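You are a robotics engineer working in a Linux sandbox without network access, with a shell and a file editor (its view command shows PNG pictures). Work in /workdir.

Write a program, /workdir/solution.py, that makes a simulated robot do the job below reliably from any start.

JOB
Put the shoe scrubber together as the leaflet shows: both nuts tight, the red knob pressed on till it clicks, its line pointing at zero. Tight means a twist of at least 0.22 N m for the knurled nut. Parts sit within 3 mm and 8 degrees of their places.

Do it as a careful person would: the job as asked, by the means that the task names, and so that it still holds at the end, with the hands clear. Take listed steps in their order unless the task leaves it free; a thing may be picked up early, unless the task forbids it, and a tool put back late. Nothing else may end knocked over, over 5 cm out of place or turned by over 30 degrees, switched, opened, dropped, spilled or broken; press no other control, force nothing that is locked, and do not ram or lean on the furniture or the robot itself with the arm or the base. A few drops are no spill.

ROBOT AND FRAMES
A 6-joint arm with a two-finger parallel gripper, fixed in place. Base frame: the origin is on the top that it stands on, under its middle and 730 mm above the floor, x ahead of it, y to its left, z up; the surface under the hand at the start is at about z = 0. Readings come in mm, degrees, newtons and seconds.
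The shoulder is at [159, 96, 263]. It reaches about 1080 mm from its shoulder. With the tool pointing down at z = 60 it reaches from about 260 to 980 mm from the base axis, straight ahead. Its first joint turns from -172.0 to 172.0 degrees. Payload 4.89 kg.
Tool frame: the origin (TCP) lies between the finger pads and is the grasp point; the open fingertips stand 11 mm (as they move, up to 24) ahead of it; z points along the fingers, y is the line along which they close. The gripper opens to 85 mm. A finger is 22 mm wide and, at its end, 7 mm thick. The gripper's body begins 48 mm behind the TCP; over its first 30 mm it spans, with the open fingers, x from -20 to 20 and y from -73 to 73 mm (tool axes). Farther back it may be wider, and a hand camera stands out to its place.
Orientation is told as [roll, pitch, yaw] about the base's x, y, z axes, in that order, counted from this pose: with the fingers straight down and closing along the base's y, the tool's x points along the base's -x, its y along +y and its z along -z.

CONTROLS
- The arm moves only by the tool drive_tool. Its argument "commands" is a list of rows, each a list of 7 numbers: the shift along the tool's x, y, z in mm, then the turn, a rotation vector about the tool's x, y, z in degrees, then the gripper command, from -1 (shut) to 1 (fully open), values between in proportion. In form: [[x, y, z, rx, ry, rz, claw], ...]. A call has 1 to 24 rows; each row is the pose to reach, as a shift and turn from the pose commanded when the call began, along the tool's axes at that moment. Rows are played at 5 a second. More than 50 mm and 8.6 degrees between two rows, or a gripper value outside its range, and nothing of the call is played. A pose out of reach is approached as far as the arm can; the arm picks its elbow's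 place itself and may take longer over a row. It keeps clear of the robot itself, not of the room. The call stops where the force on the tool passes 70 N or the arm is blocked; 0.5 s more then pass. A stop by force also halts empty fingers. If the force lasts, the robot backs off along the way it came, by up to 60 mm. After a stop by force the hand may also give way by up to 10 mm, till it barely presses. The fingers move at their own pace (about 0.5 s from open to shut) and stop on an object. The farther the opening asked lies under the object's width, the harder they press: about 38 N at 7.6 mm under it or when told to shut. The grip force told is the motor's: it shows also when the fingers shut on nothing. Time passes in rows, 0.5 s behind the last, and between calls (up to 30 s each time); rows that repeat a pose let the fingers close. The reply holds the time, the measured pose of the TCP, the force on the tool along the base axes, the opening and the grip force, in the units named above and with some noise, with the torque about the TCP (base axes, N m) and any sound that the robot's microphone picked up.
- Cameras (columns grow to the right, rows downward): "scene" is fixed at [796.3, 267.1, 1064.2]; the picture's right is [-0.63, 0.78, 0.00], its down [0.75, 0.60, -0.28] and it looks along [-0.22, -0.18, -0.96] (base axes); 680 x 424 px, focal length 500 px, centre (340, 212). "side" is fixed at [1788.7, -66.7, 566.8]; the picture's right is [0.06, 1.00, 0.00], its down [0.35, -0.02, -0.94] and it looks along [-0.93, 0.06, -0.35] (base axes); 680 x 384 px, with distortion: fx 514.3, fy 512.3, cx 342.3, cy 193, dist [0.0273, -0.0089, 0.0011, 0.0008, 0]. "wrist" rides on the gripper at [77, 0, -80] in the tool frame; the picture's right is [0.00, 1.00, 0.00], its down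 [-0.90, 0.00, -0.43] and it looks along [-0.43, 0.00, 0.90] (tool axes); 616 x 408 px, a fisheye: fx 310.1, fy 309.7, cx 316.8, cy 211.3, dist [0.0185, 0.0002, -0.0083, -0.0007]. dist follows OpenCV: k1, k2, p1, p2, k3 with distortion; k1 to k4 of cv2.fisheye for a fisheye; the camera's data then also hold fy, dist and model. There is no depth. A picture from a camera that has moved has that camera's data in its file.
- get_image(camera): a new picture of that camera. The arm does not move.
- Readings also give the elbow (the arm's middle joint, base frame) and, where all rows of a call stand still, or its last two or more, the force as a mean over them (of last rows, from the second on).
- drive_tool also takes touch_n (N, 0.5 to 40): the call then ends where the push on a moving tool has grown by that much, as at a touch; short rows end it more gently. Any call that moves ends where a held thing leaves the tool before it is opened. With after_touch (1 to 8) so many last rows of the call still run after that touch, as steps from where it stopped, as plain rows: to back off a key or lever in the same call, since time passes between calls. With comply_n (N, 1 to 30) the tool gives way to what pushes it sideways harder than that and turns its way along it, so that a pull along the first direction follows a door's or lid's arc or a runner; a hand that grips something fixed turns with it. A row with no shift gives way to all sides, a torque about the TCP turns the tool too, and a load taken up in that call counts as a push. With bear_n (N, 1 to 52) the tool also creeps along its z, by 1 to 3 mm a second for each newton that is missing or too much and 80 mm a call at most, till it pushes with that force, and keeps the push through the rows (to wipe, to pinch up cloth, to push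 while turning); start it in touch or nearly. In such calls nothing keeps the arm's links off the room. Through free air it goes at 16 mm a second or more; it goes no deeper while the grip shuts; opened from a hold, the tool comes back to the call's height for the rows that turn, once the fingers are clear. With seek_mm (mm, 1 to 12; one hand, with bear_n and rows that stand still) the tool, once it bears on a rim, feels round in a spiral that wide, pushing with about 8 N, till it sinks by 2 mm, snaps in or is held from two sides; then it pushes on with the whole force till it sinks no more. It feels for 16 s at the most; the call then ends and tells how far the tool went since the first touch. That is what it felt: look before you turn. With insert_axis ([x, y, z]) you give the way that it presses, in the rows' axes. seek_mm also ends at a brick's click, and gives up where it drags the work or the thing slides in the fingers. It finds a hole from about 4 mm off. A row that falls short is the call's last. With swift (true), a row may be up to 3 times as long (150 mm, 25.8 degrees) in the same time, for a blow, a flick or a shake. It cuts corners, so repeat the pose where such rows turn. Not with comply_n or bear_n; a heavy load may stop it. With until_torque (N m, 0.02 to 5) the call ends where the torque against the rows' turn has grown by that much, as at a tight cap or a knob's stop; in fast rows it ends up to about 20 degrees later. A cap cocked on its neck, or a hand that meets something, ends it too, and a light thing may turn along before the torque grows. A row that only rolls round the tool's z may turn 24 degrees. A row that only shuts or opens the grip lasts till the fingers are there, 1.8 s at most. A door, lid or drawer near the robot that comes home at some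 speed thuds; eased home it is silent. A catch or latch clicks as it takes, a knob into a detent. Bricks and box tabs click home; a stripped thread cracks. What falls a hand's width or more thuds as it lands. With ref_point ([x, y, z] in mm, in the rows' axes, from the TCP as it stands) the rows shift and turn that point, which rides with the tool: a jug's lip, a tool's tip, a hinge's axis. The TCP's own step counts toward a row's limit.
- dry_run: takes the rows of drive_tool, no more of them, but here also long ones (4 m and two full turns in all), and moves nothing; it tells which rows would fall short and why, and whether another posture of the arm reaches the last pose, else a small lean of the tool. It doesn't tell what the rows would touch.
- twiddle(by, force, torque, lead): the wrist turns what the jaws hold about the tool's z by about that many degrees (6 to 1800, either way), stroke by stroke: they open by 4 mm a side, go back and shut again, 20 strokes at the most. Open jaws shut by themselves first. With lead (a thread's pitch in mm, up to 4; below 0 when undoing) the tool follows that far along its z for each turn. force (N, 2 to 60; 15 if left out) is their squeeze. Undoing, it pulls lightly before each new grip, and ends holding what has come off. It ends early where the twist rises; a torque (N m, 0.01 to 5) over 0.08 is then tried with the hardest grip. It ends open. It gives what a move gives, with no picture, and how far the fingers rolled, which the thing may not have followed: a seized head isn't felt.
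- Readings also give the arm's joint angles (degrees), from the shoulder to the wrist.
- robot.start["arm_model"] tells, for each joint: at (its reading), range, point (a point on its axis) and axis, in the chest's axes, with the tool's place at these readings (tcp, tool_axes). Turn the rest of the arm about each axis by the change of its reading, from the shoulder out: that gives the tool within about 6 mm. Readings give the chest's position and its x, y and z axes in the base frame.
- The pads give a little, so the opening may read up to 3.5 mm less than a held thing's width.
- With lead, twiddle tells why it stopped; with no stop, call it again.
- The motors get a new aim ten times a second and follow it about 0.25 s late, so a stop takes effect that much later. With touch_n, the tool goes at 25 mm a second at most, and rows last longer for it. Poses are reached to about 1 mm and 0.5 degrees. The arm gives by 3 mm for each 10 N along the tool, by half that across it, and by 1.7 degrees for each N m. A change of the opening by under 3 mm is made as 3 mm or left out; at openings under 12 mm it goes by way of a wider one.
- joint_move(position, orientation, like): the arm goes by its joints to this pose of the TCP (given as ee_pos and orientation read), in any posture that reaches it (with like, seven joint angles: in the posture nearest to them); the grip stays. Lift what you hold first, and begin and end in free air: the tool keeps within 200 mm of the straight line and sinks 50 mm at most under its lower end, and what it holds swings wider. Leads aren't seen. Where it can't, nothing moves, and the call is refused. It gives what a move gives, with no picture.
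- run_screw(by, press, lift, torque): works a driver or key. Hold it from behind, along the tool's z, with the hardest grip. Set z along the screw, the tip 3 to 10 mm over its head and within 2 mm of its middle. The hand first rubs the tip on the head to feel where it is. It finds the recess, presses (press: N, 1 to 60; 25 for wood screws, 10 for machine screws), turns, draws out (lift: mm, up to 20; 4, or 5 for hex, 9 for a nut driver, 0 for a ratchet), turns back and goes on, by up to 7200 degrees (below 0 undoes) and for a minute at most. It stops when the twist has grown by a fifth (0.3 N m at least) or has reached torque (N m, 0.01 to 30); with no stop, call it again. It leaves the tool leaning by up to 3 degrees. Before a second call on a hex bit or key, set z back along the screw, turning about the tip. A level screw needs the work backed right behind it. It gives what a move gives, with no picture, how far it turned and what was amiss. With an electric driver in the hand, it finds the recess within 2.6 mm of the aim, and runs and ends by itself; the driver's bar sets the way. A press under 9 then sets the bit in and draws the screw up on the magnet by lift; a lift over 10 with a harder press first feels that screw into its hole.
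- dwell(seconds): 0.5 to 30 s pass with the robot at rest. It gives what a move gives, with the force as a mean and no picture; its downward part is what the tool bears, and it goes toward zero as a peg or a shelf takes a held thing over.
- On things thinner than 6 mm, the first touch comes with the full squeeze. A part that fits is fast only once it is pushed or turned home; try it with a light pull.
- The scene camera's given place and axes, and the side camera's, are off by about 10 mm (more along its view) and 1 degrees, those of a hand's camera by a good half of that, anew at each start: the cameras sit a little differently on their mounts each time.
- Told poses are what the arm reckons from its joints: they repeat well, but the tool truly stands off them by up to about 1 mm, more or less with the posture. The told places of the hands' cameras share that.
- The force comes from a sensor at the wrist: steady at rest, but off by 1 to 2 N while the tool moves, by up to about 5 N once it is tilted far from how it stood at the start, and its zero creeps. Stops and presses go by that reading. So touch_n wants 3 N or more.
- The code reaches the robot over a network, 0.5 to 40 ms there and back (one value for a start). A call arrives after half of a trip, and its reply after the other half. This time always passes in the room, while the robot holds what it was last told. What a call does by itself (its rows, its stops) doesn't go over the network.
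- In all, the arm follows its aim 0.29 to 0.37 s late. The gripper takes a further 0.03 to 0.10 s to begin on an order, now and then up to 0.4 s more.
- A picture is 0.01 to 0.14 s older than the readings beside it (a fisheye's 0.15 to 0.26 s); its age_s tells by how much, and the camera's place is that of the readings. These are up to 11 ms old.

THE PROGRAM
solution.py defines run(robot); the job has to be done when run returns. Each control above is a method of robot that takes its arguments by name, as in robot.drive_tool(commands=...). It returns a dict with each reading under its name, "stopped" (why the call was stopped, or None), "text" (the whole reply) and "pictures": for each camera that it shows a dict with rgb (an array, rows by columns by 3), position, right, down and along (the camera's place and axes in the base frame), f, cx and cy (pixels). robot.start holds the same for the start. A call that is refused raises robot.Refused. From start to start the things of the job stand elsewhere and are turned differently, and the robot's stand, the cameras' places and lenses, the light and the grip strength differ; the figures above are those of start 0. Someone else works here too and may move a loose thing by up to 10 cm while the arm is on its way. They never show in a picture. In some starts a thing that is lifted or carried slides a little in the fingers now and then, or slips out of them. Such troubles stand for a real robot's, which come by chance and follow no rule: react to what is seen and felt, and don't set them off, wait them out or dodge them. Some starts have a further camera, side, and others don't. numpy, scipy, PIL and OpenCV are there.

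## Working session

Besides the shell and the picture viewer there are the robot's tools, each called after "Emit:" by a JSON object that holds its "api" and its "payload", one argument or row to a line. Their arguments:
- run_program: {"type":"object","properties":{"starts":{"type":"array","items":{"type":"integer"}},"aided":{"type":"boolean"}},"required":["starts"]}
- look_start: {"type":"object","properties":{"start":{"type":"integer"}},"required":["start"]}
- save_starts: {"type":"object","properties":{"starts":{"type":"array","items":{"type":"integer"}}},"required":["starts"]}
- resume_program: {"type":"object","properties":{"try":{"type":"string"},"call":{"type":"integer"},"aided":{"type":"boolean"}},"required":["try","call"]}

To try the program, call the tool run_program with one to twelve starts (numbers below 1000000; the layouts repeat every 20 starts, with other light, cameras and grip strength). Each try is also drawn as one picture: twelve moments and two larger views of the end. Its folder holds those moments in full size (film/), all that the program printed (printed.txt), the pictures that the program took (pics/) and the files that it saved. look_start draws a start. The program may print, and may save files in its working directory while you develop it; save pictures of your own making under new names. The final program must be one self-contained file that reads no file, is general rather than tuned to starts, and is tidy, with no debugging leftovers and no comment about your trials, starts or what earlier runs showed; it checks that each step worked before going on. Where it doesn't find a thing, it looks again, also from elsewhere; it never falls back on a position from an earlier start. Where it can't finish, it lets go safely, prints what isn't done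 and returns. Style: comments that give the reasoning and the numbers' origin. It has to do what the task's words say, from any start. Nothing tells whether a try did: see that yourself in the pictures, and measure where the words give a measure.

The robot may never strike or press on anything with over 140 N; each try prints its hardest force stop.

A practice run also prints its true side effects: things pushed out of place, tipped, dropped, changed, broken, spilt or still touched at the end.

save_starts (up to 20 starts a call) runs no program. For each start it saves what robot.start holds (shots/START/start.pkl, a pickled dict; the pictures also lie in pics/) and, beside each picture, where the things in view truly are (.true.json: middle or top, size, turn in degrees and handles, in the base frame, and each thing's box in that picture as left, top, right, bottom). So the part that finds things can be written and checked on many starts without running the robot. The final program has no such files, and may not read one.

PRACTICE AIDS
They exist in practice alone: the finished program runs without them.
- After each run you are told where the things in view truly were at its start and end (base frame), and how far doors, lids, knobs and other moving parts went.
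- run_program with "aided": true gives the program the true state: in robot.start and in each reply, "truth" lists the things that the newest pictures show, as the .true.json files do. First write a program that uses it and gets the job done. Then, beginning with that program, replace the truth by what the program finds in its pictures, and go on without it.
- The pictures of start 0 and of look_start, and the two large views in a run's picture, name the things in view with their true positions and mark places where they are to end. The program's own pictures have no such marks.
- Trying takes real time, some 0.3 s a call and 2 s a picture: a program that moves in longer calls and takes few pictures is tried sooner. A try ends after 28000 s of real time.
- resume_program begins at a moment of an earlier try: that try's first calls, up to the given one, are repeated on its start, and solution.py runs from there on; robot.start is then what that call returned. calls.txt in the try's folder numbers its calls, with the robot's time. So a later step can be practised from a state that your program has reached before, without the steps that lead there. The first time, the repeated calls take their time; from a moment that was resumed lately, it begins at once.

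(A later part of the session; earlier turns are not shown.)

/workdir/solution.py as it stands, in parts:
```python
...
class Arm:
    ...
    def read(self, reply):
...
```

```bash
cd /workdir; sed -n 980,1400p solution.py
```

```text
class Unfinished(Exception):
    """The job cannot go on."""


class Kind:
    """A sort of part. It is gripped at a width, to a depth under its top, and fits again after each period."""

    def __init__(self, name, edges, score, radius, height, width, depth, period=None):
        self.name, self.edges, self.score = name, edges, score
        self.radius, self.height, self.width, self.depth, self.period = radius, height, width, depth, period
        self.square_hole = period == 90


# A hub is gripped to 2 mm above the flange under it.
COLLAR = Kind('seal collar', collar_edges, collar_score, 25, 14, 30, 9.5, 90)
BLUE = Kind('blue brush disc', disc_edges, coloured_disc_score('blue'), 41, 26, 30, 10.5, 90)
YELLOW = Kind('yellow brush disc', disc_edges, coloured_disc_score('yellow'), 41, 26, 30, 10.5, 90)
WHITE = Kind('white brush disc', disc_edges, white_disc_score, 41, 26, 30, 10.5, 90)
NUT = Kind('knurled nut', nut_edges, nut_score, 17, 22, 34, 11)
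KNOB = Kind('speed knob', knob_edges, knob_score, 16, 20, 32, 11, 360)
CUP = Kind('soap cup', cup_edges, cup_score, 21, 46, 42, 18)
GUARD = Kind('splash guard', guard_edges, None, 2, GUARD_HEIGHT, 4, 25, 180)
# Where two kinds seem to stand in one place, the one with the more telling colours is right.
ROUND_KINDS = (BLUE, YELLOW, CUP, KNOB, NUT, WHITE, COLLAR)
LOW_KINDS = (NUT, KNOB)  # gripped by their sides, of which little stands above a tray's rim


class Part:
    def __init__(self, kind, frame, score=1.0, views=()):
        self.kind, self.frame, self.score, self.views = kind, frame, score, list(views)

    @property
    def at(self):
        return self.frame[:3, 3]

    def block(self):
        return Block(self.frame, self.at[2], self.kind.radius, (GUARD_HALF if self.kind is GUARD else 0, 0))

    def hides(self, points, eye):
        kind, to_own = self.kind, inverse(self.frame)
        points, eye = apply(to_own, points), apply(to_own, eye)
        if kind is GUARD:
            return crosses_box(eye, points, [-GUARD_HALF - 2, -3.5, -kind.height], [GUARD_HALF + 2, 3.5, 2])
        wide_to = -kind.height / 2 if kind.square_hole else 0
        return hidden_by_drum(points, eye, (0, 0), kind.radius + 3, -kind.height, wide_to)

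    def rim_beside(self, yaw):
        """From 0 to 1, how likely a tray's rim runs under either finger of a hand with this yaw: it shows as edges."""
        spreads = [0.0]
        for view, side in product(self.views, (-1, 1)):
            footprint = list(product(np.linspace(-12, 12, 13), side * (self.kind.radius + np.arange(2, 11, 2)), [0]))
            points = apply(upright(*self.at[:2], TRAY_RIM, yaw), footprint)
            points = points[view.sees(points) & ~self.hides(points, view.eye)]
            if len(points):
                spreads.append(np.log(view.sample(view.project(points)[None])[0].clip(0) + 8).std(0).max())
        return ramp(max(spreads), 0.05, 0.25)


def fit_part(kind, views, frame, leeway, reaches=(5, 4, 3, 2)):
    """The best fit of a part whose turn is not yet known. leeway is that of its shifts and tilts."""
    if kind.square_hole:
        for _ in range(2):
            turned = frame @ upright(0, 0, 0, square_turn(views, frame))
            fit = fit_edges(views, kind.edges, turned, [*leeway, 0.1], reaches)
            frame = fit.frame
        return fit
    turns, play = range(0, 360, 15) if kind is KNOB else [0], 6 if kind.period else 0.01
    fits = [fit_edges(views, kind.edges, frame @ upright(0, 0, 0, turn), [*leeway, play], reaches) for turn in turns]
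    return max(fits, key=lambda fit: fit.share)


def fit_near(kind, views, point):
    """Fit a part near a point from the colour search, which is good to 2 mm as a rule, and else to 6."""
    for shift in ([0, 0, 0], [4, 0, 0], [-4, 0, 0], [0, 4, 0], [0, -4, 0]):
        fit = fit_part(kind, views, pose(point + shift), [3, 3, 3, 0.01, 0.01], (3, 2, 2))
        if fit.share > 0.45:
            break
    return fit


class Load:
    """A part in the fingers. Later pictures are held against the one taken when it was gripped."""

    def __init__(self, part, view):
        self.kind = kind = part.kind
        # The fingers centre the part, and straighten it if it lay aslant.
        leeway = [2, 2, 0.05, *[0.05 + tilt_of(part.frame) / 2] * 2]
        shifts = (0, -3, 3, -6, 6) if kind is GUARD else (0,)
        fits = {x: fit_part(kind, [view], part.frame @ upright(x, 0, 0), leeway, (6, 4, 3, 2)) for x in shifts}
        fit = fits[max(shifts, key=lambda x: fits[x].share - 0.02 * abs(x))]
        if fit.share < 0.35:
            raise Trouble(f'the {kind.name} is not in the fingers as it should be')
        self.edges = edges_as_seen(view, kind.edges, fit.frame)
        self.edges_frame = self.held = inverse(view.tool) @ fit.frame
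        self.hole_turns = [0.0]

    def follow(self, view):
        """Update `held`, the part's frame in the tool's: it may have slid down or swung between the pads."""
        kind = self.kind
        if kind is GUARD:
            # It is seen edge on, which shows neither a slide nor a swing.
            starts, leeway = [view.tool @ self.edges_frame], [2, 2, 0.05, 0.05, 0.05, 3]
        else:
            pads = pose([0, 0, tip_reach(kind.width) - kind.depth / 2])
            swings = [nudged(pads, [0, 0, 0, 0, angle, 0]) @ inverse(pads) for angle in (0, -10, 10)]
            starts = [raised(view.tool @ swing @ self.edges_frame, -drop)
                      for drop in (0, 3, 6, 9, -3, -6) for swing in swings]
            leeway = [3, 3, 3, 5, 5, 3 if kind is KNOB else 0.1]
        fits = [fit_edges([view], lambda eye: self.edges, start, leeway, (6, 4, 3, 2)) for start in starts]
        fit = max(fits, key=lambda fit: fit.share + 0.15 * (fit is fits[0]))
        if fit.share < 0.4:
            if kind is GUARD:
                return
            raise Trouble(f'the {kind.name} sits badly in the fingers')
        self.edges_frame = self.held = inverse(view.tool) @ fit.frame
        if kind.square_hole:
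            # The light on the hole's chamfer changes as the hand turns, so its turn is taken from three pictures.
            self.hole_turns.append(square_turn([view], fit.frame))
            self.held = self.held @ upright(0, 0, 0, np.median(self.hole_turns[-3:]))
        elif kind is KNOB:
            # Its rim looks the same at any turn, and nothing but its line shows how it will click on.
            self.held = self.held @ upright(0, 0, 0, line_turn(view, fit.frame))

    def underside(self):
        """Points along the part's lower edge, in the tool's axes."""
        if self.kind is GUARD:
            z = -GUARD_HEIGHT - GUARD_SAG
            return apply(self.held, np.linspace([-GUARD_HALF, 0, z], [GUARD_HALF, 0, z], 15))
        return apply(self.held, circle(self.kind.radius, -self.kind.height, ANY, 16)[:, :3])

    def box(self):
        points = np.vstack([self.underside(), self.held[:3, 3]])
        return points.min(0) - 3, points.max(0) + 3


def at_radius(point, low, high):
    """The point on the table, moved toward or away from the arm's column till it lies between two radii."""
    radius = apart(point, AXIS)
    return AXIS + (np.array([*point[:2], 0]) - AXIS) * np.clip(radius, low, high) / radius


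class Bench:
    """What is known of the table, the looking that keeps it up to date, and the ways across it."""

    def __init__(self, arm):
        self.arm = arm
        self.base = None
        self.stacks = [DECK_Z, DECK_Z]
        self.seated = {}  # the guard, knob and cup by their kinds, with frames on the base
        self.loose = []
        self.load = None
        self.table = np.zeros((0, 2), np.float32)

    # ---- moving about

    def blocks(self, without=None, spindle=None, deck=True):
        """All that the hand has to keep clear of, but for the part, spindle or deck that it works on."""
        blocks = [part.block() for part in self.loose if part is not without]
        blocks.append(Block(self.base, CHANNEL_TOP if deck else 0, 0, BASE_HALF))
        for index, (at, top) in enumerate(zip(SPINDLES, self.stacks)):
            if index != spindle:
                frame = self.base @ upright(*at, 0)
                blocks += [Block(frame, top, WHITE.radius), Block(frame, NUT_TOP, NUT.radius if top > 140 else 9)]
        return blocks + [Part(kind, self.base @ frame).block() for kind, frame in self.seated.items()]

    def beside_base(self, point):
        """Level distance from the base; zero over it."""
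        return Block(self.base, np.inf, 0, BASE_HALF).distance(point)

    def body(self):
        """Points all over the hand and what it carries, in the tool's axes. Empty fingers may be about to open."""
        other = self.load.underside() if self.load else hand_points(42.5 * (self.arm.claw + 1))
        return np.vstack([hand_points(self.arm.opening), other])

    def hang(self, tool):
        """How far the hand or its load reaches below the TCP."""
        return -(self.body() @ tool[2, :3]).min()

    def climb(self, tool, height):
        """Waypoints from a pose up to a height.

        Over the base the way is as straight up as the reach allows, for the leaflet may stand close by.
        Elsewhere it slants outward, which keeps the elbow forward, as soon as it is clear of what lies around.
        """
        top = at_height(tool, max(height, tool[2, 3]))
        if self.beside_base(tool[:3, 3]) < 20:
            return [within_reach(at_height(tool, z)) for z in [*np.arange(tool[2, 3] + 36, top[2, 3], 36), top[2, 3]]]
        top, points, blocks = within_reach(top, ELBOW_ROOM), self.body(), self.blocks()
        for z in [*np.arange(tool[2, 3], top[2, 3], 20), top[2, 3]]:
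            corner = within_reach(at_height(tool, z))
            if all(clearance(way, points, blocks) > 15 for way in [corner, *route([corner, top], 20)]):
                break
        return [corner, top]

    def way_to(self, target, height=None):
        """Waypoints up, across and down; high enough to pass over the nuts unless a height is given."""
        height = height or max(TRAVEL_Z, NUT_TOP + 20 + self.hang(target))
        return [*self.climb(self.arm.tool, height), *self.climb(target, height)[::-1], target]

    def steer(self, *waypoints):
        """Within 15 mm of anything the hand goes slowly and stops at a touch; at full speed a knock may pass 140 N."""
        arm, points, blocks = self.arm, self.body(), self.blocks()
        way = [arm.tool, *route([arm.tool, *waypoints], 40)]
        near = [clearance(tool, points, blocks) < 15 for tool in way]
        for slow, legs in groupby(range(1, len(way)), key=lambda leg: near[leg - 1] or near[leg]):
            poses = [way[leg] for leg in legs]
            if not slow:
                arm.travel(*poses)
            elif not arm.move(*poses, step=5, hold=2, touch_n=15):
                raise Trouble('the hand met something on its way')

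    def go(self, target, height=None):
        self.steer(*self.way_to(target, height))

    def go_up(self):
        self.steer(*self.climb(self.arm.tool, TRAVEL_Z))

    def look_from(self, tool, height=None):
        self.go(tool, height)
        return self.arm.look()

    def look_down_on(self, spot, aside=0.0):
        """A picture from above a spot. Over a near one the hand leans inward, which keeps the elbow forward."""
        # At 290 mm the camera, which sits behind the fingers, is still clear of the arm's column.
        spot = at_radius(spot, 290, 1000)
        first = facing_yaw(spot)
        turn_back = np.clip(first, MAST_AT + 20, -MAST_AT - 20) - first
        spot = AXIS + apart(spot, AXIS) * heading(bearing_of(spot) + turn_back)
        at = spot + aside * heading(facing_yaw(spot) + 90)
        for lean in (0, -8, -16, -24):
            tool = hand_pose(at, facing_yaw(spot), lean)
            tool = at_height(tool, SURVEY_Z + max(self.hang(tool) - 40, 0))
            if Posture(tool).elbow_back < ELBOW_ROOM:
                break
        view = self.look_from(within_reach(tool, ELBOW_ROOM), tool[2, 3])
        view.screens += [self.load.box()] if self.load else []
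        return view

    # ---- the base

    def base_model(self, cover=None):
        """The base's edges, less those hidden by the seated parts and by one that covers it for now."""
        covers = [Part(kind, frame) for kind, frame in self.seated.items()]
        covers += [Part(cover.kind, inverse(self.base) @ cover.frame)] if cover else []
        # Over its channel the guard hides most of them, so the nuts' red caps stand in.
        caps = [circle(NUT_CAP, NUT_TOP, REDDER, 20, at) for at in SPINDLES if cover and cover.kind is GUARD]

        def edges(eye):
            found = np.vstack([base_edges(eye, self.stacks), *caps])
            for part in covers:
                found = found[~part.hides(found[:, :3], eye)]
            return found
        return edges

    def fit_base(self, views, play=0.01):
        """The best fit near its last place, or near one from the colour search, which is good to 6 mm and 3 degrees."""
        guesses = [self.base] + [search_base(view, self.base[:3, 3], 350)[1] for view in views[:2]]
        starts = [nudged(guess, [x, y, 0, 0, 0, turn]) for guess in guesses for x, y, turn in
                  ((0, 0, 0), (5, 0, 0), (-5, 0, 0), (0, 5, 0), (0, -5, 0), (0, 0, 3), (0, 0, -3))]
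        leeway = [8, 8, 1 + 8 * play, play, play, 4]
        return max((fit_edges(views, self.base_model(), start, leeway, (7, 5, 4, 3, 2)) for start in starts),
                   key=lambda fit: fit.share)

    def find_base(self):
        """Find the base roughly, in the scene camera's pictures or by sweeping the hand camera over the table."""
        sweep = [AXIS + 520 * heading(bearing) for bearing in (0, 50, -50, 100, -100)]
        # Glare can wash out the teal, so each round looks from a little aside of the last.
        for spot, aside in zip([None, None, None, *sweep], cycle((0, 90, -90))):
            views = [self.arm.look_at_scene(), self.arm.look() if spot is None else self.look_down_on(spot)]
            _, self.base = max((search_base(view, view.at_height(view.eye + view.frame[:3, 2], 0), reach)
                                for view, reach in zip(views, (700, 450))), key=lambda found: found[0])
            # The camera's seat is not known yet, so the base may seem raised and tilted.
            fit = self.fit_base([self.look_down_on(self.base[:3, 3], aside)], play=1.0)
            if fit.share > 0.5 and fit.count > 60:
                self.base = upright(*fit.at[:2], 0, fit.yaw)
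                return
        raise Unfinished('the scrubber base was not found')

    def calibrate_camera(self):
        """Picture the base from all round, with turns, shifts and leans, and work out the camera's seat."""
        middle = at_radius(self.base[:3, 3], 380, 720)
        yaw = facing_yaw(middle)
        # The elbow may swing as far as the work on the base will need anyway.
        room = max(ELBOW_ROOM, Posture(hand_pose(self.base[:3, 3] + TRAVEL_Z * UP, yaw)).elbow_back)
        stations = ((0, 0, 0, 0, 300), (-75, 0, 0, -50, 260), (-145, 15, 0, 0, 245), (-20, -18, 0, 0, 245),
                    (70, 18, 0, 50, 245), (145, 0, 0, 0, 260), (60, -10, 40, 0, 230))
        views = []
        for twist in (0, 12):
            for turn, lean, ahead, aside, z in stations:
                at = middle + ahead * heading(yaw) + aside * heading(yaw + 90) + z * UP
                self.arm.travel(within_reach(hand_pose(at, yaw + turn + twist, lean), room))
                views.append(self.arm.look())
            self.arm.mount, agreeing = calibrate(views)
            for view in views:
                view.remount(self.arm.mount)
            fit = self.fit_base(views)
            if agreeing > 200 and fit.share > 0.6:
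                self.base = fit.frame
                return
        raise Trouble('the hand camera could not be calibrated')

    def follow_base(self, view, cover=None):
        """Bring the base's place up to date from a close picture; it stands loose and may have shifted."""
        fit = fit_edges([view], self.base_model(cover), self.base, [1.5, 1.5, 0.3, 0.03, 0.03, 0.4])
        # A picture that shows only a few of its edges is no good for measuring, and proves less.
        if fit.share >= 0.5 and fit.count >= 25:
            self.base = upright(*fit.at, fit.yaw)
        elif fit.count >= 60 or (fit.count >= 6 and fit.share < 0.3):
            raise Trouble('the base is not where it was')

    def refind_base(self):
        for aside in (45, 80, 110):
            fit = self.fit_base([self.look_down_on(self.base[:3, 3], side * aside) for side in (-1, 1)])
            if fit.share > 0.5 and fit.count > 60:
                self.base = upright(*fit.at, fit.yaw)
                return
            self.find_base()
        raise Unfinished('the scrubber base was lost from sight')

    # ---- the loose parts

    def may_lie_at(self, point, floor=0.0):
        """A loose part lies beside the base or, if it fell there, on the deck between the seats."""
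        if floor:
            seats = apply(self.base, [[*at, 0] for at in (*SPINDLES, RING, KNOB_PIN)])
            return self.beside_base(point) < 1 and min(apart(point, seat) for seat in seats) > 20
        return 150 < apart(point, AXIS) < 1060 and self.beside_base(point) > 8

    def survey(self, spot, floor):
        """The parts around a spot. Two pictures must agree, which rules out the leaflet's and the floor's shapes."""
        views = [self.look_down_on(spot, aside) for aside in (-45, 45)]
        charts = [Chart(view, [*spot[:2], floor], 260, cast=colour_cast(view)) for view in views]
        self.note_table(charts[0])
        seen = []
        for kind in ROUND_KINDS:
            # Parts stand on the table or, 4 mm higher, on a tray.
            for score, point in charts[0].peaks(np.minimum(*map(kind.score, charts)), kind.height + 2, 0.3):
                free = all(apart(point, part.at) > kind.radius + part.kind.radius - 10 for part in seen)
                if free and self.may_lie_at(point, floor):
                    fit = fit_near(kind, views, point)
                    if fit.share > 0.4 and -4 < fit.at[2] - kind.height - floor < 12:
                        seen.append(Part(kind, fit.frame, score * fit.share, views))
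        guards = []
        for score, frame in [] if GUARD in self.seated else search_guard(charts, GUARD_HEIGHT + 4):
            fit = fit_edges(views, guard_edges, frame, [5, 5, 3, 0.01, 0.01, 3], (5, 4, 3, 2))
            # Any straight edge gives half of the guard's; only the guard gives both sides and its ends.
            if fit.share > 0.63 and self.may_lie_at(fit.at, floor):
                guards.append(Part(GUARD, fit.frame, score * fit.share, views))
        seen += sorted(guards, key=lambda part: part.score)[-1:]
        self.loose = seen + [part for part in self.loose if (apart(part.at, spot) > 140 or floor)
                             and all(apart(part.at, other.at) > 30 for other in seen)]
        return seen

    def note_table(self, chart):
        """Add the wood in a chart to the table's outline. Specks and streaks on the floor do not count."""
        wood, seen = chart.layer('wood', -chart.centre[2])
        wood = (cv2.blur(wood * seen, (7, 7)) > 0.4).astype(np.uint8)
        wood = cv2.morphologyEx(wood, cv2.MORPH_OPEN, np.ones((int(70 / chart.cell),) * 2))
        corners = apply(self.base, [[x * BASE_HALF[0], y * BASE_HALF[1], 0] for x in (-1, 1) for y in (-1, 1)])
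        points = np.vstack([self.table, chart.points(*np.nonzero(wood), 0)[:, :2], corners[:, :2]])
        self.table = cv2.convexHull(points.astype(np.float32))[:, 0]

    def inside_table(self, point):
        return cv2.pointPolygonTest(self.table, (float(point[0]), float(point[1])), True)

    def over_table(self, spot):
        """The spot, drawn toward the base till the hand over it stays within the table, clear of any wall."""
        for share in np.linspace(0, 1, 40):
            nearer = spot + (self.base[:3, 3] - spot) * share
            if self.inside_table(nearer) > 120:
                break
        return nearer

    def spots_for(self, kind):
        """(spot, floor) to look for a part: where it was seen, where the scene camera suggests, then all round."""
        middle = self.base[:3, 3]
        yield from [(part.at, 0) for part in sorted(self.loose, key=lambda part: -part.score) if part.kind is kind]
        scene = self.arm.look_at_scene()
        chart = Chart(scene, [*middle[:2], 0], 750, cast=colour_cast(scene))
        self.note_table(chart)

        def hints(sort):
            return [(score, point) for score, point in chart.peaks(sort.score(chart), 0, 0.4)
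                    if self.inside_table(point) > -100 and self.may_lie_at(point)]

        # Parts lie together, so a hint beside a brightly coloured part is the likelier one.
        coloured = [point for sort in (YELLOW, CUP, KNOB, NUT, BLUE) for _, point in hints(sort)]
        ranked = sorted(hints(kind) if kind.score else [],
                        key=lambda hint: -hint[0] - 0.15 * sum(apart(hint[1], point) < 170 for point in coloured))
        rings = [[middle + radius * heading(bearing) for bearing in range(0, 360, step)]
                 for radius, step in ((260, 45), (500, 30))]
        for spots in ([point for _, point in ranked[:3]] + coloured, *rings):
            yield from [(self.over_table(spot), 0) for spot in spots]
            # Those looks may have shown other parts, whose neighbours the arm hides from the scene camera.
            yield from [(part.at, 0) for part in self.loose if part.score > 0.35]
            if spots is rings[0]:
                yield middle, DECK_Z

    def find(self, kind, false_finds):
        """A part of this kind. One that scores poorly, or has twice proved false, only if there is no other."""
        visited, doubtful = [], []
        for spot, floor in self.spots_for(kind):
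            if floor or all(apart(spot, other) > 90 for other in visited):
                visited.append(spot)
                try:
                    found = [part for part in self.survey(spot, floor) if part.kind is kind]
                except Trouble:
                    continue
                for part in sorted(found, key=lambda part: apart(part.at, spot) / 1000 - part.score):
                    if part.score > 0.35 and sum(apart(part.at, place) < 10 for place in false_finds) < 2:
                        return part
                    doubtful.append(part)
        if not doubtful:
            raise Unfinished(f'no {kind.name} was found')
        return max(doubtful, key=lambda part: part.score)


# ------------------------------------------------------------------ the job

ATTEMPTS = 8
```

```bash
cd /workdir; sed -n 1400,1720p solution.py
```

```text
ATTEMPTS = 8
TOUCH = 12.0  # enough for a chamfer to draw a part in by a millimetre or two, far less than moves it in the fingers
# A nut has to take 0.22 N m. The pads slip on it at about 0.45 N m, and the twist is read to about 0.03.
NUT_AIM, NUT_TIGHT = 0.42, 0.3
STROKE = 44  # of the wrist on a nut; there is room for that even close to the arm's column
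KNOB_PUSH = 55.0  # push fits take up to 45 N


class Seat:
    """A part's place on the base. All heights are those of the part's top, but for the entry that it passes.

    Under `caught` the part is past whatever could catch it; at `release` it is let go.
    """

    def __init__(self, kind, at, entry, home, caught, release=None, spindle=None):
        self.kind, self.at, self.home, self.caught, self.spindle = kind, at, home, caught, spindle
        self.hover = entry + kind.height + 10
        self.release = release or home
        # What the attempts on this seat have come to so far.
        self.false_finds, self.bad_yaws, self.carries = [], [], 0
        self.visited = False

    def places(self, z):
        """The ways that the part may stand there, in the base's frame."""
        return [upright(*self.at, z, yaw) for yaw in range(0, 360, self.kind.period or 15)]


def leaflet():
    """The seats, in the leaflet's order."""
    seats, top = [], DECK_Z
    for kind in (COLLAR, BLUE, YELLOW, WHITE):
        top += kind.height
        # At 104 mm the palm would meet the spindle's tip, so a part is let go at 112 and slides home by itself.
        seats += [Seat(kind, at, SPINDLE_TOP, top, SHOULDER_Z + kind.height - 7, max(top, 112), index)
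                  for index, at in enumerate(SPINDLES)]
    # A nut rests on its thread's start.
    start = NUT_TOP + NUT_TURNS * THREAD_PITCH
    seats += [Seat(NUT, at, SPINDLE_TOP, NUT_TOP, start + 2.5, start, index) for index, at in enumerate(SPINDLES)]
    return seats + [Seat(GUARD, CHANNEL, CHANNEL_TOP, DECK_Z + GUARD.height, DECK_Z + GUARD.height + 5),
                    Seat(KNOB, KNOB_PIN, KNOB_PIN_TOP, KNOB_TOP, KNOB_TOP + 4),
                    Seat(CUP, RING, RING_TOP, PANEL_Z + CUP.height, PANEL_Z + CUP.height + 4)]


def grip_pose(part, yaw, lean):
    kind = part.kind
    depth, shift = kind.depth, np.zeros(3)
    if kind.square_hole:
        # A leaning finger's corner must stay above the flange under the hub.
        depth -= max(11 * np.sin(np.radians(abs(lean))) - 0.5, 0)
    elif kind is GUARD:
        # 20 mm off its middle, the camera sees the guard's end.
        shift = -20 * heading(yaw - yaw_of(part.frame))
    else:
        depth = np.clip(part.at[2] - TRAY_RIM - 1.5, 6, depth)
    return part.frame @ backed(hand_pose(shift - depth * UP, yaw - yaw_of(part.frame), lean), tip_reach(kind.width))


def awkwardness(tool, points, blocks):
    """Cost of a working pose: for coming within 20 mm of things, for nearing a joint's end, for a twisted wrist."""
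    arm = Posture(tool)
    if arm.spare < 0 or not reachable(raised(tool, 35)):
        return np.inf
    return 3 * max(20 - clearance(tool, points, blocks), 0) + 5 * max(9 - arm.spare, 0) + abs(arm.last) / 20


class Job:
    def __init__(self, robot):
        self.arm = Arm(robot)
        self.bench = Bench(self.arm)
        self.to_do, self.faults = leaflet(), []
        self.troubles = (Trouble, robot.Refused)
        self.last_grip = None
        self.base_found_at = None

    # ---- taking a part

    def best_place(self, seat, held):
        """(cost, place in the base's frame) of the handiest way to seat a part held like this."""
        points, blocks = hand_points(seat.kind.width + 12), self.bench.blocks(spindle=seat.spindle, deck=False)
        return min(((awkwardness(self.bench.base @ place @ inverse(held), points, blocks), place)
                    for place in seat.places(seat.release)), key=lambda option: option[0])

    def choose_grip(self, part, seat):
        """Yaw and lean of the grip that is handiest both here and at the seat. Very near or far parts need a lean."""
        kind = part.kind
        points, blocks = hand_points(kind.width + 22), self.bench.blocks(without=part)
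        yaws = yaw_of(part.frame) + np.array([0, 180]) if kind is GUARD else np.arange(0, 360, 15)
        drawbacks = {yaw: 60 * sum(abs(wrap(yaw - bad, 180)) < 40 for bad in seat.bad_yaws)
                     + (25 * part.rim_beside(yaw) if kind in LOW_KINDS else 0) for yaw in yaws}
        options = []
        for lean in (0, 6, -6, 12, -12, 18, -18, 24, -24, 29, -29):
            for yaw in yaws:
                grip = grip_pose(part, yaw, lean)
                cost = 3 * abs(lean) + drawbacks[yaw]
                cost += awkwardness(grip, points, blocks) if reachable(backed(grip, 40)) else np.inf
                if cost < min([option[0] for option in options], default=1000) + 30:
                    options.append((cost + self.best_place(seat, inverse(grip) @ part.frame)[0], yaw, lean))
        # Beside the robot's stand, a grip with some room to spare comes first: the fingers reach farther as they shut.
        for room, (cost, yaw, lean) in product((10, 0), sorted(options)[:25]):
            grip = grip_pose(part, yaw, lean)
            way = [*self.bench.way_to(backed(grip, kind.depth + 22)), grip]
            if cost < np.inf and self.arm.can_follow(way + [backed(grip, -room)]):
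                return yaw, lean
        raise Trouble(f'the {kind.name} is out of reach')

    @staticmethod
    def measure(part, views):
        """Fit the part to close pictures. It stands upright unless it plainly rests on something, like a tray's rim."""
        kind = part.kind
        fit = fit_part(kind, views, upright(*part.at, yaw_of(part.frame)), [3, 3, 3, 0.01, 0.01])
        tilted = fit_edges(views, kind.edges, fit.frame, [3, 3, 3, 8, 8, 0.5], (5, 4, 3, 2, 2))
        if tilt_of(tilted.frame) > 6 and tilted.share > fit.share + 0.06:
            fit = tilted
        # Someone may have moved it since the older pictures, so the newest has to show it by itself. Pictures
        # from different postures of the arm may disagree by 2 mm.
        newest = fit_edges(views[-1:], kind.edges, fit.frame, [2, 2, 0.3, 0.01, 0.01, 0.01], (4, 3, 2))
        if min(fit.share, newest.share + 0.05) < 0.45:
            raise Trouble(f'the {kind.name} is not where it was')
        part.frame = fit.frame

    def look_from_aside(self, grip):
        """A picture whose rays cross those from just above the grip at about 20 degrees."""
        bench = self.bench
        room = max(ELBOW_ROOM, Posture(backed(grip, 50)).elbow_back)
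        stations = [within_reach(nudged(grip, [x, y, -110, 0, 0, 0]), room) for x, y in ((0, 50), (0, -50), (-50, 0))]
        for tool in stations:
            if clearance(tool, bench.body(), bench.blocks()) > 15 and self.arm.can_follow(bench.way_to(tool)):
                return bench.look_from(tool)
        return bench.look_from(within_reach(backed(grip, 110), room))

    def take(self, seat, part=None):
        """Pick up a part for a seat; it is looked for unless it is given."""
        arm, bench, kind = self.arm, self.bench, seat.kind
        arm.aim_opening(85)
        part = part or bench.find(kind, seat.false_finds)
        seat.false_finds.append(part.at)  # till the close pictures bear it out
        views = [self.look_from_aside(grip_pose(part, *self.choose_grip(part, seat)))]
        self.measure(part, part.views + views)
        yaw, lean = self.choose_grip(part, seat)
        above = backed(grip_pose(part, yaw, lean), kind.depth + 22)
        arm.aim_opening(kind.width + 22)
        turning = np.abs(difference(arm.tool, above)[3:]).max() > 20
        views.append(bench.look_from(above, None if turning else arm.at[2]))
        self.measure(part, views)
        seat.false_finds.pop()
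        self.last_grip = grip_pose(part, yaw, lean)
        if not (arm.move(self.last_grip, step=5, touch_n=10) and arm.settle(self.last_grip)):
            seat.bad_yaws.append(yaw)
            raise Trouble(f'the fingers could not get down beside the {kind.name}')
        if kind in LOW_KINDS:
            self.reach_deeper(part)
        arm.grip(kind.width)
        bench.load, seat.carries = Load(part, arm.look()), 0
        bench.loose = [other for other in bench.loose if other is not part]
        arm.travel(self.over_last_grip(), step=12)
        bench.load.follow(arm.look())

    def reach_deeper(self, part):
        """From above any tray's rim, the nearly shut fingers feel on down the part's sides to 4 mm over its foot."""
        arm, kind = self.arm, part.kind
        # With 2.5 mm to spare on each side, no rim fits between a finger and the part.
        arm.set_opening(kind.width + 5)
        tips = apply(arm.tool, [0, 0, tip_reach(kind.width)])
        if not arm.move(raised(arm.tool, part.at[2] - kind.height + 4 - tips[2]), step=2, hold=2, touch_n=5):
            arm.move(raised(arm.tool, 1.5), hold=2)
        self.last_grip = arm.tool

    def over_last_grip(self):
        """Leaving along the fingers also draws a disc out from under the robot's stand."""
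        upright_only = self.bench.load.kind is GUARD
        return within_reach(raised(self.last_grip, 50) if upright_only else backed(self.last_grip, 50))

    def let_go(self):
        self.arm.release(self.bench.load.kind.width + 14)
        self.bench.load = None

    def put_back(self):
        """Set the load down where it was taken."""
        arm, bench = self.arm, self.bench
        over = self.over_last_grip()
        bench.go(over)
        arm.move(self.last_grip, raised(self.last_grip, -2), step=4, touch_n=TOUCH)
        bench.loose.append(Part(bench.load.kind, arm.tool @ bench.load.held))
        self.let_go()
        arm.travel(over, step=12)

    # ---- seating a part

    def load_frame(self):
        return self.arm.tool @ self.bench.load.held

    def tool_for(self, place, z):
        """The tool pose that has the load at a place on the base, its top at the height z."""
        return self.bench.base @ at_height(place, z) @ inverse(self.bench.load.held)

    def look_past_load(self):
        """One picture shows both the load and the base, so the camera's own errors largely cancel."""
        view = self.arm.look()
        self.bench.load.follow(view)
        self.bench.follow_base(view, Part(self.bench.load.kind, self.load_frame()))

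    def carry(self, seat):
        """Bring the load over its seat, and return the way that it is to stand there."""
        arm, bench, kind = self.arm, self.bench, seat.kind
        seat.carries += 1
        cost, place = self.best_place(seat, bench.load.held)
        if cost == np.inf:
            raise Trouble(f'the seat of the {kind.name} is out of reach')
        passing = NUT_TOP + 20 + kind.height + (GUARD_SAG if kind is GUARD else 0)
        bench.go(within_reach(self.tool_for(place, passing)))
        self.look_past_load()
        seat.visited = True
        if kind is GUARD and seat.carries > 1:
            self.regrip_guard(seat, place, passing)
        if not arm.move(self.tool_for(place, seat.hover), step=5, hold=3, touch_n=TOUCH):
            raise Trouble(f'the {kind.name} met something above its seat')
        self.look_past_load()
        arm.settle(self.tool_for(place, seat.hover))
        return place

    def regrip_guard(self, seat, place, passing):
        """Stand the guard on the deck beside its channel, which undoes a swing, and grip it at full depth again."""
        arm, bench = self.arm, self.bench
        # 16 mm from the channel's middle it stands clear of both the channel's wall and the brushes.
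        beside = pose([0, -16, 0]) @ place
        arm.travel(within_reach(self.tool_for(beside, passing)))
        grip = self.tool_for(beside, seat.home)
        arm.move(raised(grip, 40), raised(grip, -5), step=4, touch_n=TOUCH + 4)
        self.let_go()
        arm.move(grip, step=4, hold=2)
        arm.grip(GUARD.width)
        bench.load = Load(Part(GUARD, bench.base @ at_height(beside, seat.home)), arm.look())
        arm.travel(raised(arm.tool, GUARD_SAG), step=12)

    def feed(self, seat, place):
        """Lower the load into its seat. Where it catches, lift it a little and try just beside."""
        arm, kind = self.arm, seat.kind
        # The chamfers take up about 1 mm and 4 degrees, and often centre a part at its first touch.
        pattern = [(0, 0, 0)] + [(*1.3 * heading(bearing)[:2], 0) for bearing in (0, 180, 90, 270)]
        pattern += [(0, 0, 5), (0, 0, -5)] if kind.square_hole else []
        pattern += [(*2.2 * heading(bearing)[:2], 0) for bearing in (45, 225, 135, 315)]
        # The knob's lead-in is poor on the side of its line, so it is aimed a little to the other.
        aim = middle = place @ upright(0, -0.8 if kind is KNOB else 0, 0)
        lowest, tries = np.inf, []
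        while True:
            arm.move(self.tool_for(aim, max(seat.caught - 6, seat.release - 2)), step=3, touch_n=TOUCH)
            rest = inverse(self.bench.base) @ self.load_frame()
            if rest[2, 3] < seat.caught:
                break
            if rest[2, 3] < lowest - 0.6:
                # It is farther down the chamfer than before, so the tries start anew a little beyond where it slid to.
                middle = upright(*(1.5 * rest[:3, 3] - 0.5 * aim[:3, 3]), yaw_of(aim))
                lowest, tries = rest[2, 3], list(pattern)
            if not tries:
                raise Trouble(f'the {kind.name} would not go into its seat')
            x, y, turn = tries.pop(0)
            aim = middle @ upright(x, y, 0, turn)
            arm.move(self.tool_for(aim, rest[2, 3] + 3), hold=2)
        # Go on from where the seat has drawn the part to.
        aim = upright(*rest[:3, 3], yaw_of(rest))
        for _ in range(3):
            if self.load_frame()[2, 3] < seat.release + 1.5:
                break
            arm.move(self.tool_for(aim, seat.release - 2), step=4, touch_n=TOUCH)

    def feed_guard(self, seat, place):
        """Dip one corner into the channel, run it up to the channel's end, and lower the other corner.

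        Fed level, an end that caught would have 100 mm of leverage to swing the guard between the pads.
        """
        arm, bench = self.arm, self.bench
        home = bench.base @ at_height(place, seat.home)

        def tool(end, x, y, z, tilt):
            """The leading corner is x beyond its place, y beside it and z above it."""
            corner = pose([end * GUARD_HALF, 0, -GUARD_HEIGHT])
            return home @ corner @ pose([end * x, y, z], rot('y', end * tilt)) @ inverse(bench.load.held @ corner)

        def corner_offset():
            corner = [end * GUARD_HALF, 0, -GUARD_HEIGHT]
            return (apply(inverse(home) @ self.load_frame(), corner) - corner) * [end, 1, 1]

        # The end nearer to the fingers leads, if the arm allows. Tilted by 5 degrees, the other is 17 mm higher.
        nearer = np.sign(inverse(bench.load.held)[0, 3])
        end = max((nearer, -nearer), key=lambda end: min(Posture(tool(end, 8, 0, 20, 5)).spare, 3))
        for y in (0, -2, 2, -4, 4):
            arm.move(tool(end, -12, y, 22, 5), step=6, hold=2)
            arm.move(tool(end, -12, y, 4, 5), step=3, touch_n=9)
            if corner_offset()[2] < 9:
                break
        else:
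            raise Trouble('the splash guard would not go into its channel')
        arm.move(tool(end, 8, y, 4, 5), step=3, touch_n=5)
        x, y, _ = corner_offset()
        arm.move(tool(end, x + 1, y, 3, 0), step=3, hold=2)
        arm.move(tool(end, x, y, -2, 0), step=2, touch_n=6)
        if self.load_frame()[2, 3] > seat.caught:
            raise Trouble('the splash guard caught on its channel')
        # It stands on its narrow edge, so the fingers stay close till it has come to rest.
        arm.release(GUARD.width + 3)

    def bring(self, seat):
        """Put a part into its seat, and return the height of its top."""
        # A part that would not go in twice probably sits in the fingers other than it seems.
        if self.bench.load and seat.carries >= 2 and seat.kind is not GUARD:
            self.put_back()
        if not self.bench.load:
            self.take(seat)
        self.arm.heard = ''
        feed = self.feed_guard if seat.kind is GUARD else self.feed
        feed(seat, self.carry(seat))
        top = self.load_frame()[2, 3]
        self.let_go()
        return top

    # ---- checking and fastening a part

    def look_at_seat(self, seat):
        """The part's fit if it is seen home in its seat, from one of up to three sides; else None."""
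        arm, bench, kind = self.arm, self.bench, seat.kind
```

```bash
cd /workdir; sed -n 1720,2001p solution.py
```

```text
        def edges(eye):
            found = kind.edges(eye)
            if not kind.square_hole:
                return found
            spindle = hidden_by_drum(found[:, :3], eye, (0, 0), 9.5, 0, SPINDLE_TOP - seat.home)
            return found[~spindle & (np.hypot(found[:, 0], found[:, 1]) > 12)]

        def station(turn):
            low = hand_pose(apply(bench.base, [*seat.at, seat.home + 70]), yaw_of(bench.base) + turn)
            heights = [within_reach(raised(low, rise)) for rise in range(0, 120, 10)]
            return next((tool for tool in heights if clearance(tool, bench.body(), bench.blocks()) > 25), heights[-1])

        # Wide open, the fingers leave the view free and stand well clear on both sides of a spindle.
        bench.go_up()
        arm.set_opening(85)
        # Seen from along the base, the other spindle is in the way and the guard's height does not show.
        stations = [station(turn) for turn in (90, 270, 45, 135, 225, 315)]
        stations.sort(key=lambda tool: abs(Posture(tool).last - Posture(arm.tool).last))
        for tool in islice((tool for tool in stations if reachable(tool) and arm.can_follow(bench.way_to(tool))), 3):
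            view = bench.look_from(tool)
            bench.follow_base(view, Part(kind, bench.base @ upright(*seat.at, seat.home)))
            home = bench.base @ upright(*seat.at, seat.home)
            turned = home @ upright(0, 0, 0, line_turn(view, home)) if kind is KNOB else home
            fit = fit_edges([view], edges, turned, [0.7, 0.7, 3, 0.1, 0.1, 5 if kind is KNOB else 0.1])
            if fit.share > 0.5 and abs(fit.at[2] - home[2, 3]) < 2.5:
                return fit
        return None

    def touch_top(self, seat, force):
        """Lower the fingertips onto the part, and return the height of its top; 0 if none is there."""
        arm, bench, kind = self.arm, self.bench, seat.kind
        # The fingers straddle a spindle, stand on the cup's rim, and else are shut.
        opening = 20 if kind.square_hole else 34 if kind is CUP else 0
        points, blocks = hand_points(opening), bench.blocks(spindle=seat.spindle, deck=False)
        # With its fingertips at 95 mm the palm is just clear of the spindle's tip.
        lowest = apply(bench.base, [*seat.at, max(seat.home - 8, 95 if kind.square_hole else 0)])
        options = [backed(hand_pose(lowest, yaw, lean), tip_reach(opening))
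                   for yaw in range(0, 360, 15) for lean in ((0,) if opening else (0, -12, -24))]
        tips = min(options, key=lambda tool: awkwardness(tool, points, blocks) + 3 * (180 - tilt_of(tool)))
        bench.go(within_reach(at_height(tips, TRAVEL_Z)))
        arm.set_opening(opening)
        bench.steer(raised(tips, seat.hover - lowest[2]))
        rest = arm.force[2]
        # A top just above the lowest point presses too little to stop the hand.
        if arm.move(tips, step=3, hold=2, touch_n=force) and arm.force[2] - rest < 3:
            if arm.at[2] > tips[2, 3] + 4:
                raise Trouble(f'the hand cannot get down to the {kind.name}')
            return 0.0
        return apply(arm.tool, [0, 0, tip_reach(opening)])[2]

    def feel_top(self, seat):
        """The height of the part's top, after a push that sends it home if it only sticks."""
        top = self.touch_top(seat, TOUCH)
        self.bench.go_up()
        return top

    def screw_down(self, seat, top):
        """Spin the nut down from a height with a light grip, then tighten it against the wrist's torque reading."""
        arm = self.arm

        def grip_at(z, last):
            nut = Part(NUT, self.bench.base @ upright(*seat.at, z))
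            return grip_pose(nut, facing_yaw(nut.at) - last, 0)

        def room_from(last):
            swept = np.linspace(*np.sort([Posture(arm.tool).last, last, last + STROKE])[[0, 2]], 24)
            return min(1, *[Posture(grip_at(seat.home, angle)).spare for angle in swept])

        # Near the column the last joint has room only toward its ends, with the camera turned outward.
        last = max((-45, -168, 168 - STROKE), key=room_from)
        turned = 0.0

        def centre():
            # The hand creeps off the nut's axis from stroke to stroke.
            grip = grip_at(max(top - THREAD_PITCH * turned / 360, seat.home), last)
            arm.travel(grip, step=5, hold=2)
            arm.settle(grip)

        arm.set_opening(NUT.width + 14)
        # Spinning stops when the twist rises, or at once where the wrist has no room for its long strokes.
        for _ in range(NUT_TURNS + 2):
            centre()
            turned += arm.twiddle(360, 0.2, THREAD_PITCH)
            if arm.stopped:
                break
        arm.set_opening(NUT.width + 14)
        for _ in range(int((360 * (NUT_TURNS + 3) - turned) / STROKE)):
            centre()
            zero = arm.twist
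            arm.grip(NUT.width)
            # The call counts the torque's growth only, and the grip itself may already twist the nut.
            rows = [nudged(arm.tool, [0, 0, 0, 0, 0, angle]) for angle in range(2, STROKE + 1, 2)]
            arm.play(rows, until_torque=max(NUT_AIM - (arm.twist - zero), 0.1))
            twist = NUT_AIM if 'torque' in str(arm.stopped) else arm.twist - zero
            turned += STROKE
            arm.release(NUT.width + 14)
            if twist > NUT_TIGHT:
                return
        raise Trouble('the nut would not come tight')

    def press_home(self, seat):
        """Press the knob on with the shut fingertips: it would slide between the pads before it clicks."""
        arm = self.arm
        if not self.touch_top(seat, 5):
            raise Trouble('the knob is not on its pin')
        # The arm gives 3 mm for 10 N, so each 2 mm add about 7 N.
        pushed = 0
        while 'snap' not in arm.heard and arm.force[2] < KNOB_PUSH and pushed < 26:
            arm.play([raised(arm.tool, -2)] * 3)
            pushed += 2
        arm.play([raised(arm.tool, pushed + 10)] * 2)
        if 'snap' not in arm.heard:
            raise Trouble('the knob did not click')

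    def steady_guard(self, seat):
        """True once the guard is seen upright. If it leans, fingers that stop just short of it stand it up."""
        arm, bench = self.arm, self.bench
        for _ in range(3):
            if self.look_at_seat(seat):
                return True
            guard = Part(GUARD, bench.base @ upright(*seat.at, seat.home))
            grip = max((grip_pose(guard, yaw_of(guard.frame) + turn, 0) for turn in (0, 180)),
                       key=lambda tool: Posture(tool).spare)
            arm.aim_opening(30)
            bench.go(raised(grip, 45))
            if not arm.move(grip, step=5, touch_n=10):
                raise Trouble('a finger met the splash guard')
            arm.settle(grip)
            arm.set_opening(GUARD.width + 2)
            arm.set_opening(30)
        return False

    def attempt(self, seat):
        arm, bench, kind = self.arm, self.bench, seat.kind
        # After a mishap at the seat the part may be there already, or stick above it.
        top = 0.0
        if seat.visited and not bench.load:
            top = seat.home if self.look_at_seat(seat) else self.feel_top(seat)
        if top > seat.release + 3:
            self.take(seat, Part(kind, bench.base @ upright(*seat.at, top)))
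        if bench.load or top < seat.home - 3:
            top = self.bring(seat)
        if kind is NUT:
            self.screw_down(seat, top)
        elif kind is KNOB and 'snap' not in arm.heard:
            self.press_home(seat)
        seen = self.steady_guard(seat) if kind is GUARD else self.look_at_seat(seat)
        if not seen and abs(self.feel_top(seat) - seat.home) > 3:
            raise Trouble(f'the {kind.name} is not home in its seat')
        # Once it has clicked the knob no longer turns, and pulling at it would lift the loose base.
        if kind is KNOB and seen and abs(wrap(seen.yaw - yaw_of(bench.base))) > 8:
            self.faults.append("the knob's line does not point at zero")

    # ---- the whole

    def make_room(self):
        """Draw the base a little outward if it stands too near for the hand to work upright over its spindles."""
        arm, bench = self.arm, self.bench

        def spindles():
            return sorted(apply(bench.base, [[*at, 0] for at in SPINDLES]), key=lambda point: apart(point, AXIS))

        for _ in range(3):
            near, far = spindles()
            outward = heading(bearing_of(near))
            # At 216 mm the gripper's sides clear the shoulder. A thing counts as in its place within 50 mm.
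            length = min(216 - apart(near, AXIS), 46 - apart(bench.base[:3, 3], self.base_found_at))
            if length < 5:
                return
            # The fingers close along the pull, so that the spindle cannot slide out between them.
            grip = min((hand_pose(far + 130 * UP, yaw_of(bench.base) + turn) for turn in range(0, 360, 90)),
                       key=lambda tool: length * abs(tool[:3, 0] @ outward) + abs(Posture(tool).last) / 100)
            arm.aim_opening(45)
            bench.follow_base(bench.look_from(at_height(grip, 200)))
            if not arm.move(grip, step=5, touch_n=10):
                raise Trouble('a finger met the spindle')
            arm.grip(2 * SPINDLE_HALF)
            # Held so high up, the base would dig its front edge in; with most of its weight borne it slides freely.
            there = pose(arm.at + length * outward, arm.tool[:3, :3])
            arm.move(raised(arm.tool, 5), raised(there, 5), there, step=3, hold=3, touch_n=40)
            arm.release(45)
            bench.base = pose(bench.base[:3, 3] + length * outward, bench.base[:3, :3])
            arm.travel(at_height(arm.tool, 200))
            arm.aim_opening(85)
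            bench.refind_base()

    def rise(self):
        """Nothing is known of the table yet, so the hand first rises above all that may stand on it."""
        arm = self.arm
        # Beside the mast, the arm can rise only after it has swung away.
        free = swung(arm.tool, max(MAST_AT + 15 - Posture(arm.tool).first, 0))
        arm.move(free, within_reach(at_height(free, max(LEAFLET_TOP + 25, arm.at[2]))))

    def right_wrist(self):
        """The arm may start with its wrist turned over, and reaches little that way."""
        arm = self.arm
        for radius in (480, 400, 560):
            if not arm.turned_over():
                return
            # A move by the joints may stray by 200 mm and sink by 50, so it is made high up and away from the walls.
            arm.move(swung(at_height(arm.tool, LEAFLET_TOP + 185), -bearing_of(arm.at)))
            try:
                arm.change_posture(AXIS + radius * heading(0) + arm.at[2] * UP)
            except self.troubles as trouble:
                print(f'The wrist is still turned over: {trouble}.')
        if arm.turned_over():
            raise Unfinished('the arm could not take its working posture')

    def prepare(self):
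        self.bench.find_base()
        self.bench.calibrate_camera()
        if self.base_found_at is None:
            self.base_found_at = self.bench.base[:3, 3]
        self.make_room()

    def back_off(self):
        """Get the hand free after a mishap, keeping hold of a load only."""
        arm, bench = self.arm, self.bench
        if bench.load and arm.gripped is None:
            # It has slipped out, and is looked for under the hand first.
            bench.loose.append(Part(bench.load.kind, upright(*arm.at[:2], bench.load.kind.height)))
            bench.load = None
        if not bench.load and arm.claw == -1:
            arm.release(arm.opening + 16)
        if bench.beside_base(arm.at) < 20:
            arm.travel(*bench.climb(arm.tool, max(TRAVEL_Z, NUT_TOP + 20 + bench.hang(arm.tool))), step=15)
        elif arm.at[2] < 150:
            arm.travel(within_reach(backed(arm.tool, 50)), step=15)

    def persist(self, step, *arguments):
        for attempt in range(ATTEMPTS):
            try:
                if attempt:
                    self.back_off()
                    # Whatever went wrong at the base may have come of its shifting, or have shifted it.
                    if step != self.prepare and self.bench.beside_base(self.arm.at) < 20:
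                        self.bench.refind_base()
                return step(*arguments)
            except self.troubles as trouble:
                print(f'Attempt {attempt + 1}: {trouble}.')
        raise Unfinished(f'{ATTEMPTS} attempts failed')

    def assemble(self):
        guard = next(seat for seat in self.to_do if seat.kind is GUARD)
        self.rise()
        self.right_wrist()
        self.persist(self.prepare)
        while self.to_do:
            seat = self.to_do[0]
            self.persist(self.attempt, seat)
            if seat.kind.square_hole:
                self.bench.stacks[seat.spindle] = seat.home
            elif seat.spindle is None:
                self.bench.seated[seat.kind] = upright(*seat.at, seat.home)
            self.to_do.pop(0)
        # Pressing the knob on may have jolted the guard.
        self.persist(self.steady_guard, guard)

    def stand_clear(self):
        """Set down whatever is still held, and leave the hand open high above the table."""
        if self.bench.base is None:
            return
        try:
            self.back_off()
            if self.bench.load:
                self.put_back()
            self.arm.aim_opening(85)
            self.bench.look_down_on(self.bench.base[:3, 3])
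        except self.troubles as trouble:
            print(f'The hand could not be drawn clear: {trouble}.')


def run(robot):
    job = Job(robot)
    try:
        job.assemble()
        print(', but '.join(['The shoe scrubber is put together', *job.faults]) + '.')
    except Unfinished as reason:
        left = ', '.join(seat.kind.name for seat in job.to_do) or 'the last look at the splash guard'
        print(f'Stopped, as {reason}. Not done: {left}.')
    job.stand_clear()
```

```bash
cd /workdir; tail -3 src/c_fit.py | cat -A | cut -c1-80; head -3 src/d_models.py; python3 - <<'E'
import ast,re,collections
src=open('solution.py').read()
t=ast.parse(src)
print('long lines',[i+1 for i,l in enumerate(src.splitlines()) if len(l)>120])
names=collections.Counter(re.findall(r'[A-Za-z_][A-Za-z_0-9]*',src))
defs=[n.name for n in ast.walk(t) if isinstance(n,(ast.FunctionDef,ast.ClassDef))]
st=[n.id for n in ast.walk(t) if isinstance(n,ast.Name) and isinstance(n.ctx,ast.Store)]
at=[n.attr for n in ast.walk(t) if isinstance(n,ast.Attribute) and isinstance(n.ctx,ast.Store)]
print('unused',[d for d in set(defs+st+at) if names[d]<2])
loads=set(n.attr for n in ast.walk(t) if isinstance(n,ast.Attribute) and isinstance(n.ctx,ast.Load))
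print('attr never read',[a for a in set(at) if a not in loads])
for f in ast.walk(t):
    if isinstance(f,ast.FunctionDef):
        s={n.id for n in ast.walk(f) if isinstance(n,ast.Name) and isinstance(n.ctx,ast.Store)}|{a.arg for a in f.args.args}
        l={n.id for n in ast.walk(f) if isinstance(n,ast.Name) and isinstance(n.ctx,ast.Load)}
        u=s-l-{'_','self'}
        if u: print(f.name,u)
print([ (i+1,l) for i,l in enumerate(src.splitlines()) if re.search(r'DEV|\blog\(|open\(|truth|pickle|start \d|trial|runs/',l) and 'np.log' not in l])
E
python3 -m pyflakes solution.py 2>&1 | head -3; python3 -m pycodestyle --max-line-length=120 solution.py 2>&1 | head; grep -n "deeper" runs/044_*/log.txt | head -40
```

```text
    pale = rgb[face][:, 1:].sum(1) / (rgb[face][:, 0] + 8)$
    red, white = np.percentile(pale, [50, 99])$
    return wrap(np.degrees(np.angle(ramp(pale, (red + white) / 2, white + 0.01) 

# ------------------------------------------------------------------ the scrubber's shapes
# Measured on the parts. The base's frame lies on the table under its middle, x toward
long lines []
unused []
attr never read []
nut_edges {'eye'}
cup_edges {'eye'}
[(368, '        def misses(trial):'), (369, '            return np.concatenate([((view.project(apply(trial, points)) - uv) * across).sum(1)'), (514, '# How much a pixel is of each colour, from u = log(red / green) and v = log(green / blue), which do not')]
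python3.13: No module named pyflakes
python3.13: No module named pycodestyle
runs/044_start216/log.txt:474:deeper 17.909176694479278 22.912633728905895
runs/044_start216/log.txt:546:deeper 18.41850585118945 25.916089625054177
runs/044_start216/log.txt:671:deeper 16.46309024907102 20.961118731614516
runs/044_start222/log.txt:465:deeper 17.789673463946297 26.48707977791642
runs/044_start222/log.txt:543:deeper 18.68592315146522 26.48350692532994
runs/044_start222/log.txt:667:deeper 13.547659736443958 25.245509240248925
runs/044_start231/log.txt:465:deeper 18.761436282141155 25.65884259611128
runs/044_start231/log.txt:542:deeper 17.41591740184237 25.713962571595236
runs/044_start231/log.txt:694:deeper 15.546885062299829 20.344806157676533
runs/044_start233/log.txt:503:deeper 18.295940477962134 25.693133839139755
runs/044_start233/log.txt:582:deeper 18.22091615769996 25.21832247167008
runs/044_start233/log.txt:707:deeper 14.691451541204213 25.28958741042383
runs/044_start238/log.txt:533:deeper 17.73232823698718 27.030089469395065
runs/044_start238/log.txt:883:deeper 17.779419892241766 26.476826206211886
runs/044_start238/log.txt:1016:deeper 16.263406038656047 21.403186076206605
runs/044_start245/log.txt:467:deeper 17.812505686484304 26.009982985006896
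runs/044_start245/log.txt:545:deeper 17.614528616481206 26.012254359234646
runs/044_start245/log.txt:674:deeper 15.857366778117353 20.25553844358625
runs/044_start249/log.txt:492:deeper 17.611515935816417 25.90867380474483
runs/044_start249/log.txt:570:deeper 18.118355215352533 26.215548576530153
runs/044_start249/log.txt:738:deeper 12.023199283797087 24.121227766340585
runs/044_start257/log.txt:446:deeper 18.11357883649953 22.91084318222963
runs/044_start257/log.txt:522:deeper 17.69115172544848 25.988309594376894
runs/044_start257/log.txt:668:deeper 15.919135704325779 24.71702100394387
runs/044_start280/log.txt:452:deeper 17.543734204610747 25.84089207353916
runs/044_start280/log.txt:525:deeper 17.893250390499816 26.090976133253257
runs/044_start280/log.txt:648:deeper 16.31469758193522 19.612905042726574
runs/044_start341/log.txt:482:deeper 17.994015317413133 26.691492615935733
runs/044_start341/log.txt:559:deeper 18.264876430529654 27.162602173283098
runs/044_start341/log.txt:707:deeper 15.20906400531452 20.707056692262967
```

```bash
cd /workdir; sed -i 's/def misses(trial):/def misses(moved):/; s/view.project(apply(trial, points))/view.project(apply(moved, points))/' src/c_fit.py; echo >> src/c_fit.py; dev/build.sh final; python3 -c "
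import ast;s=open('solution.py').read();ast.parse(s)
import re
L=s.split('\n')
for i,l in enumerate(L):
    if re.match(r'(def|class) |# -----',l):
        j=i-1
        while L[j].startswith('#') or L[j].startswith('@'): j-=1
        if not(L[j]=='' and L[j-1]=='') and not L[j-1].startswith('#'): print(i+1,l)
"; grep -n "trial" solution.py; cp -r src tmp/src_ctx10a; cp solution.py tmp/solution_final_a.py
```

```text
(no output)
```

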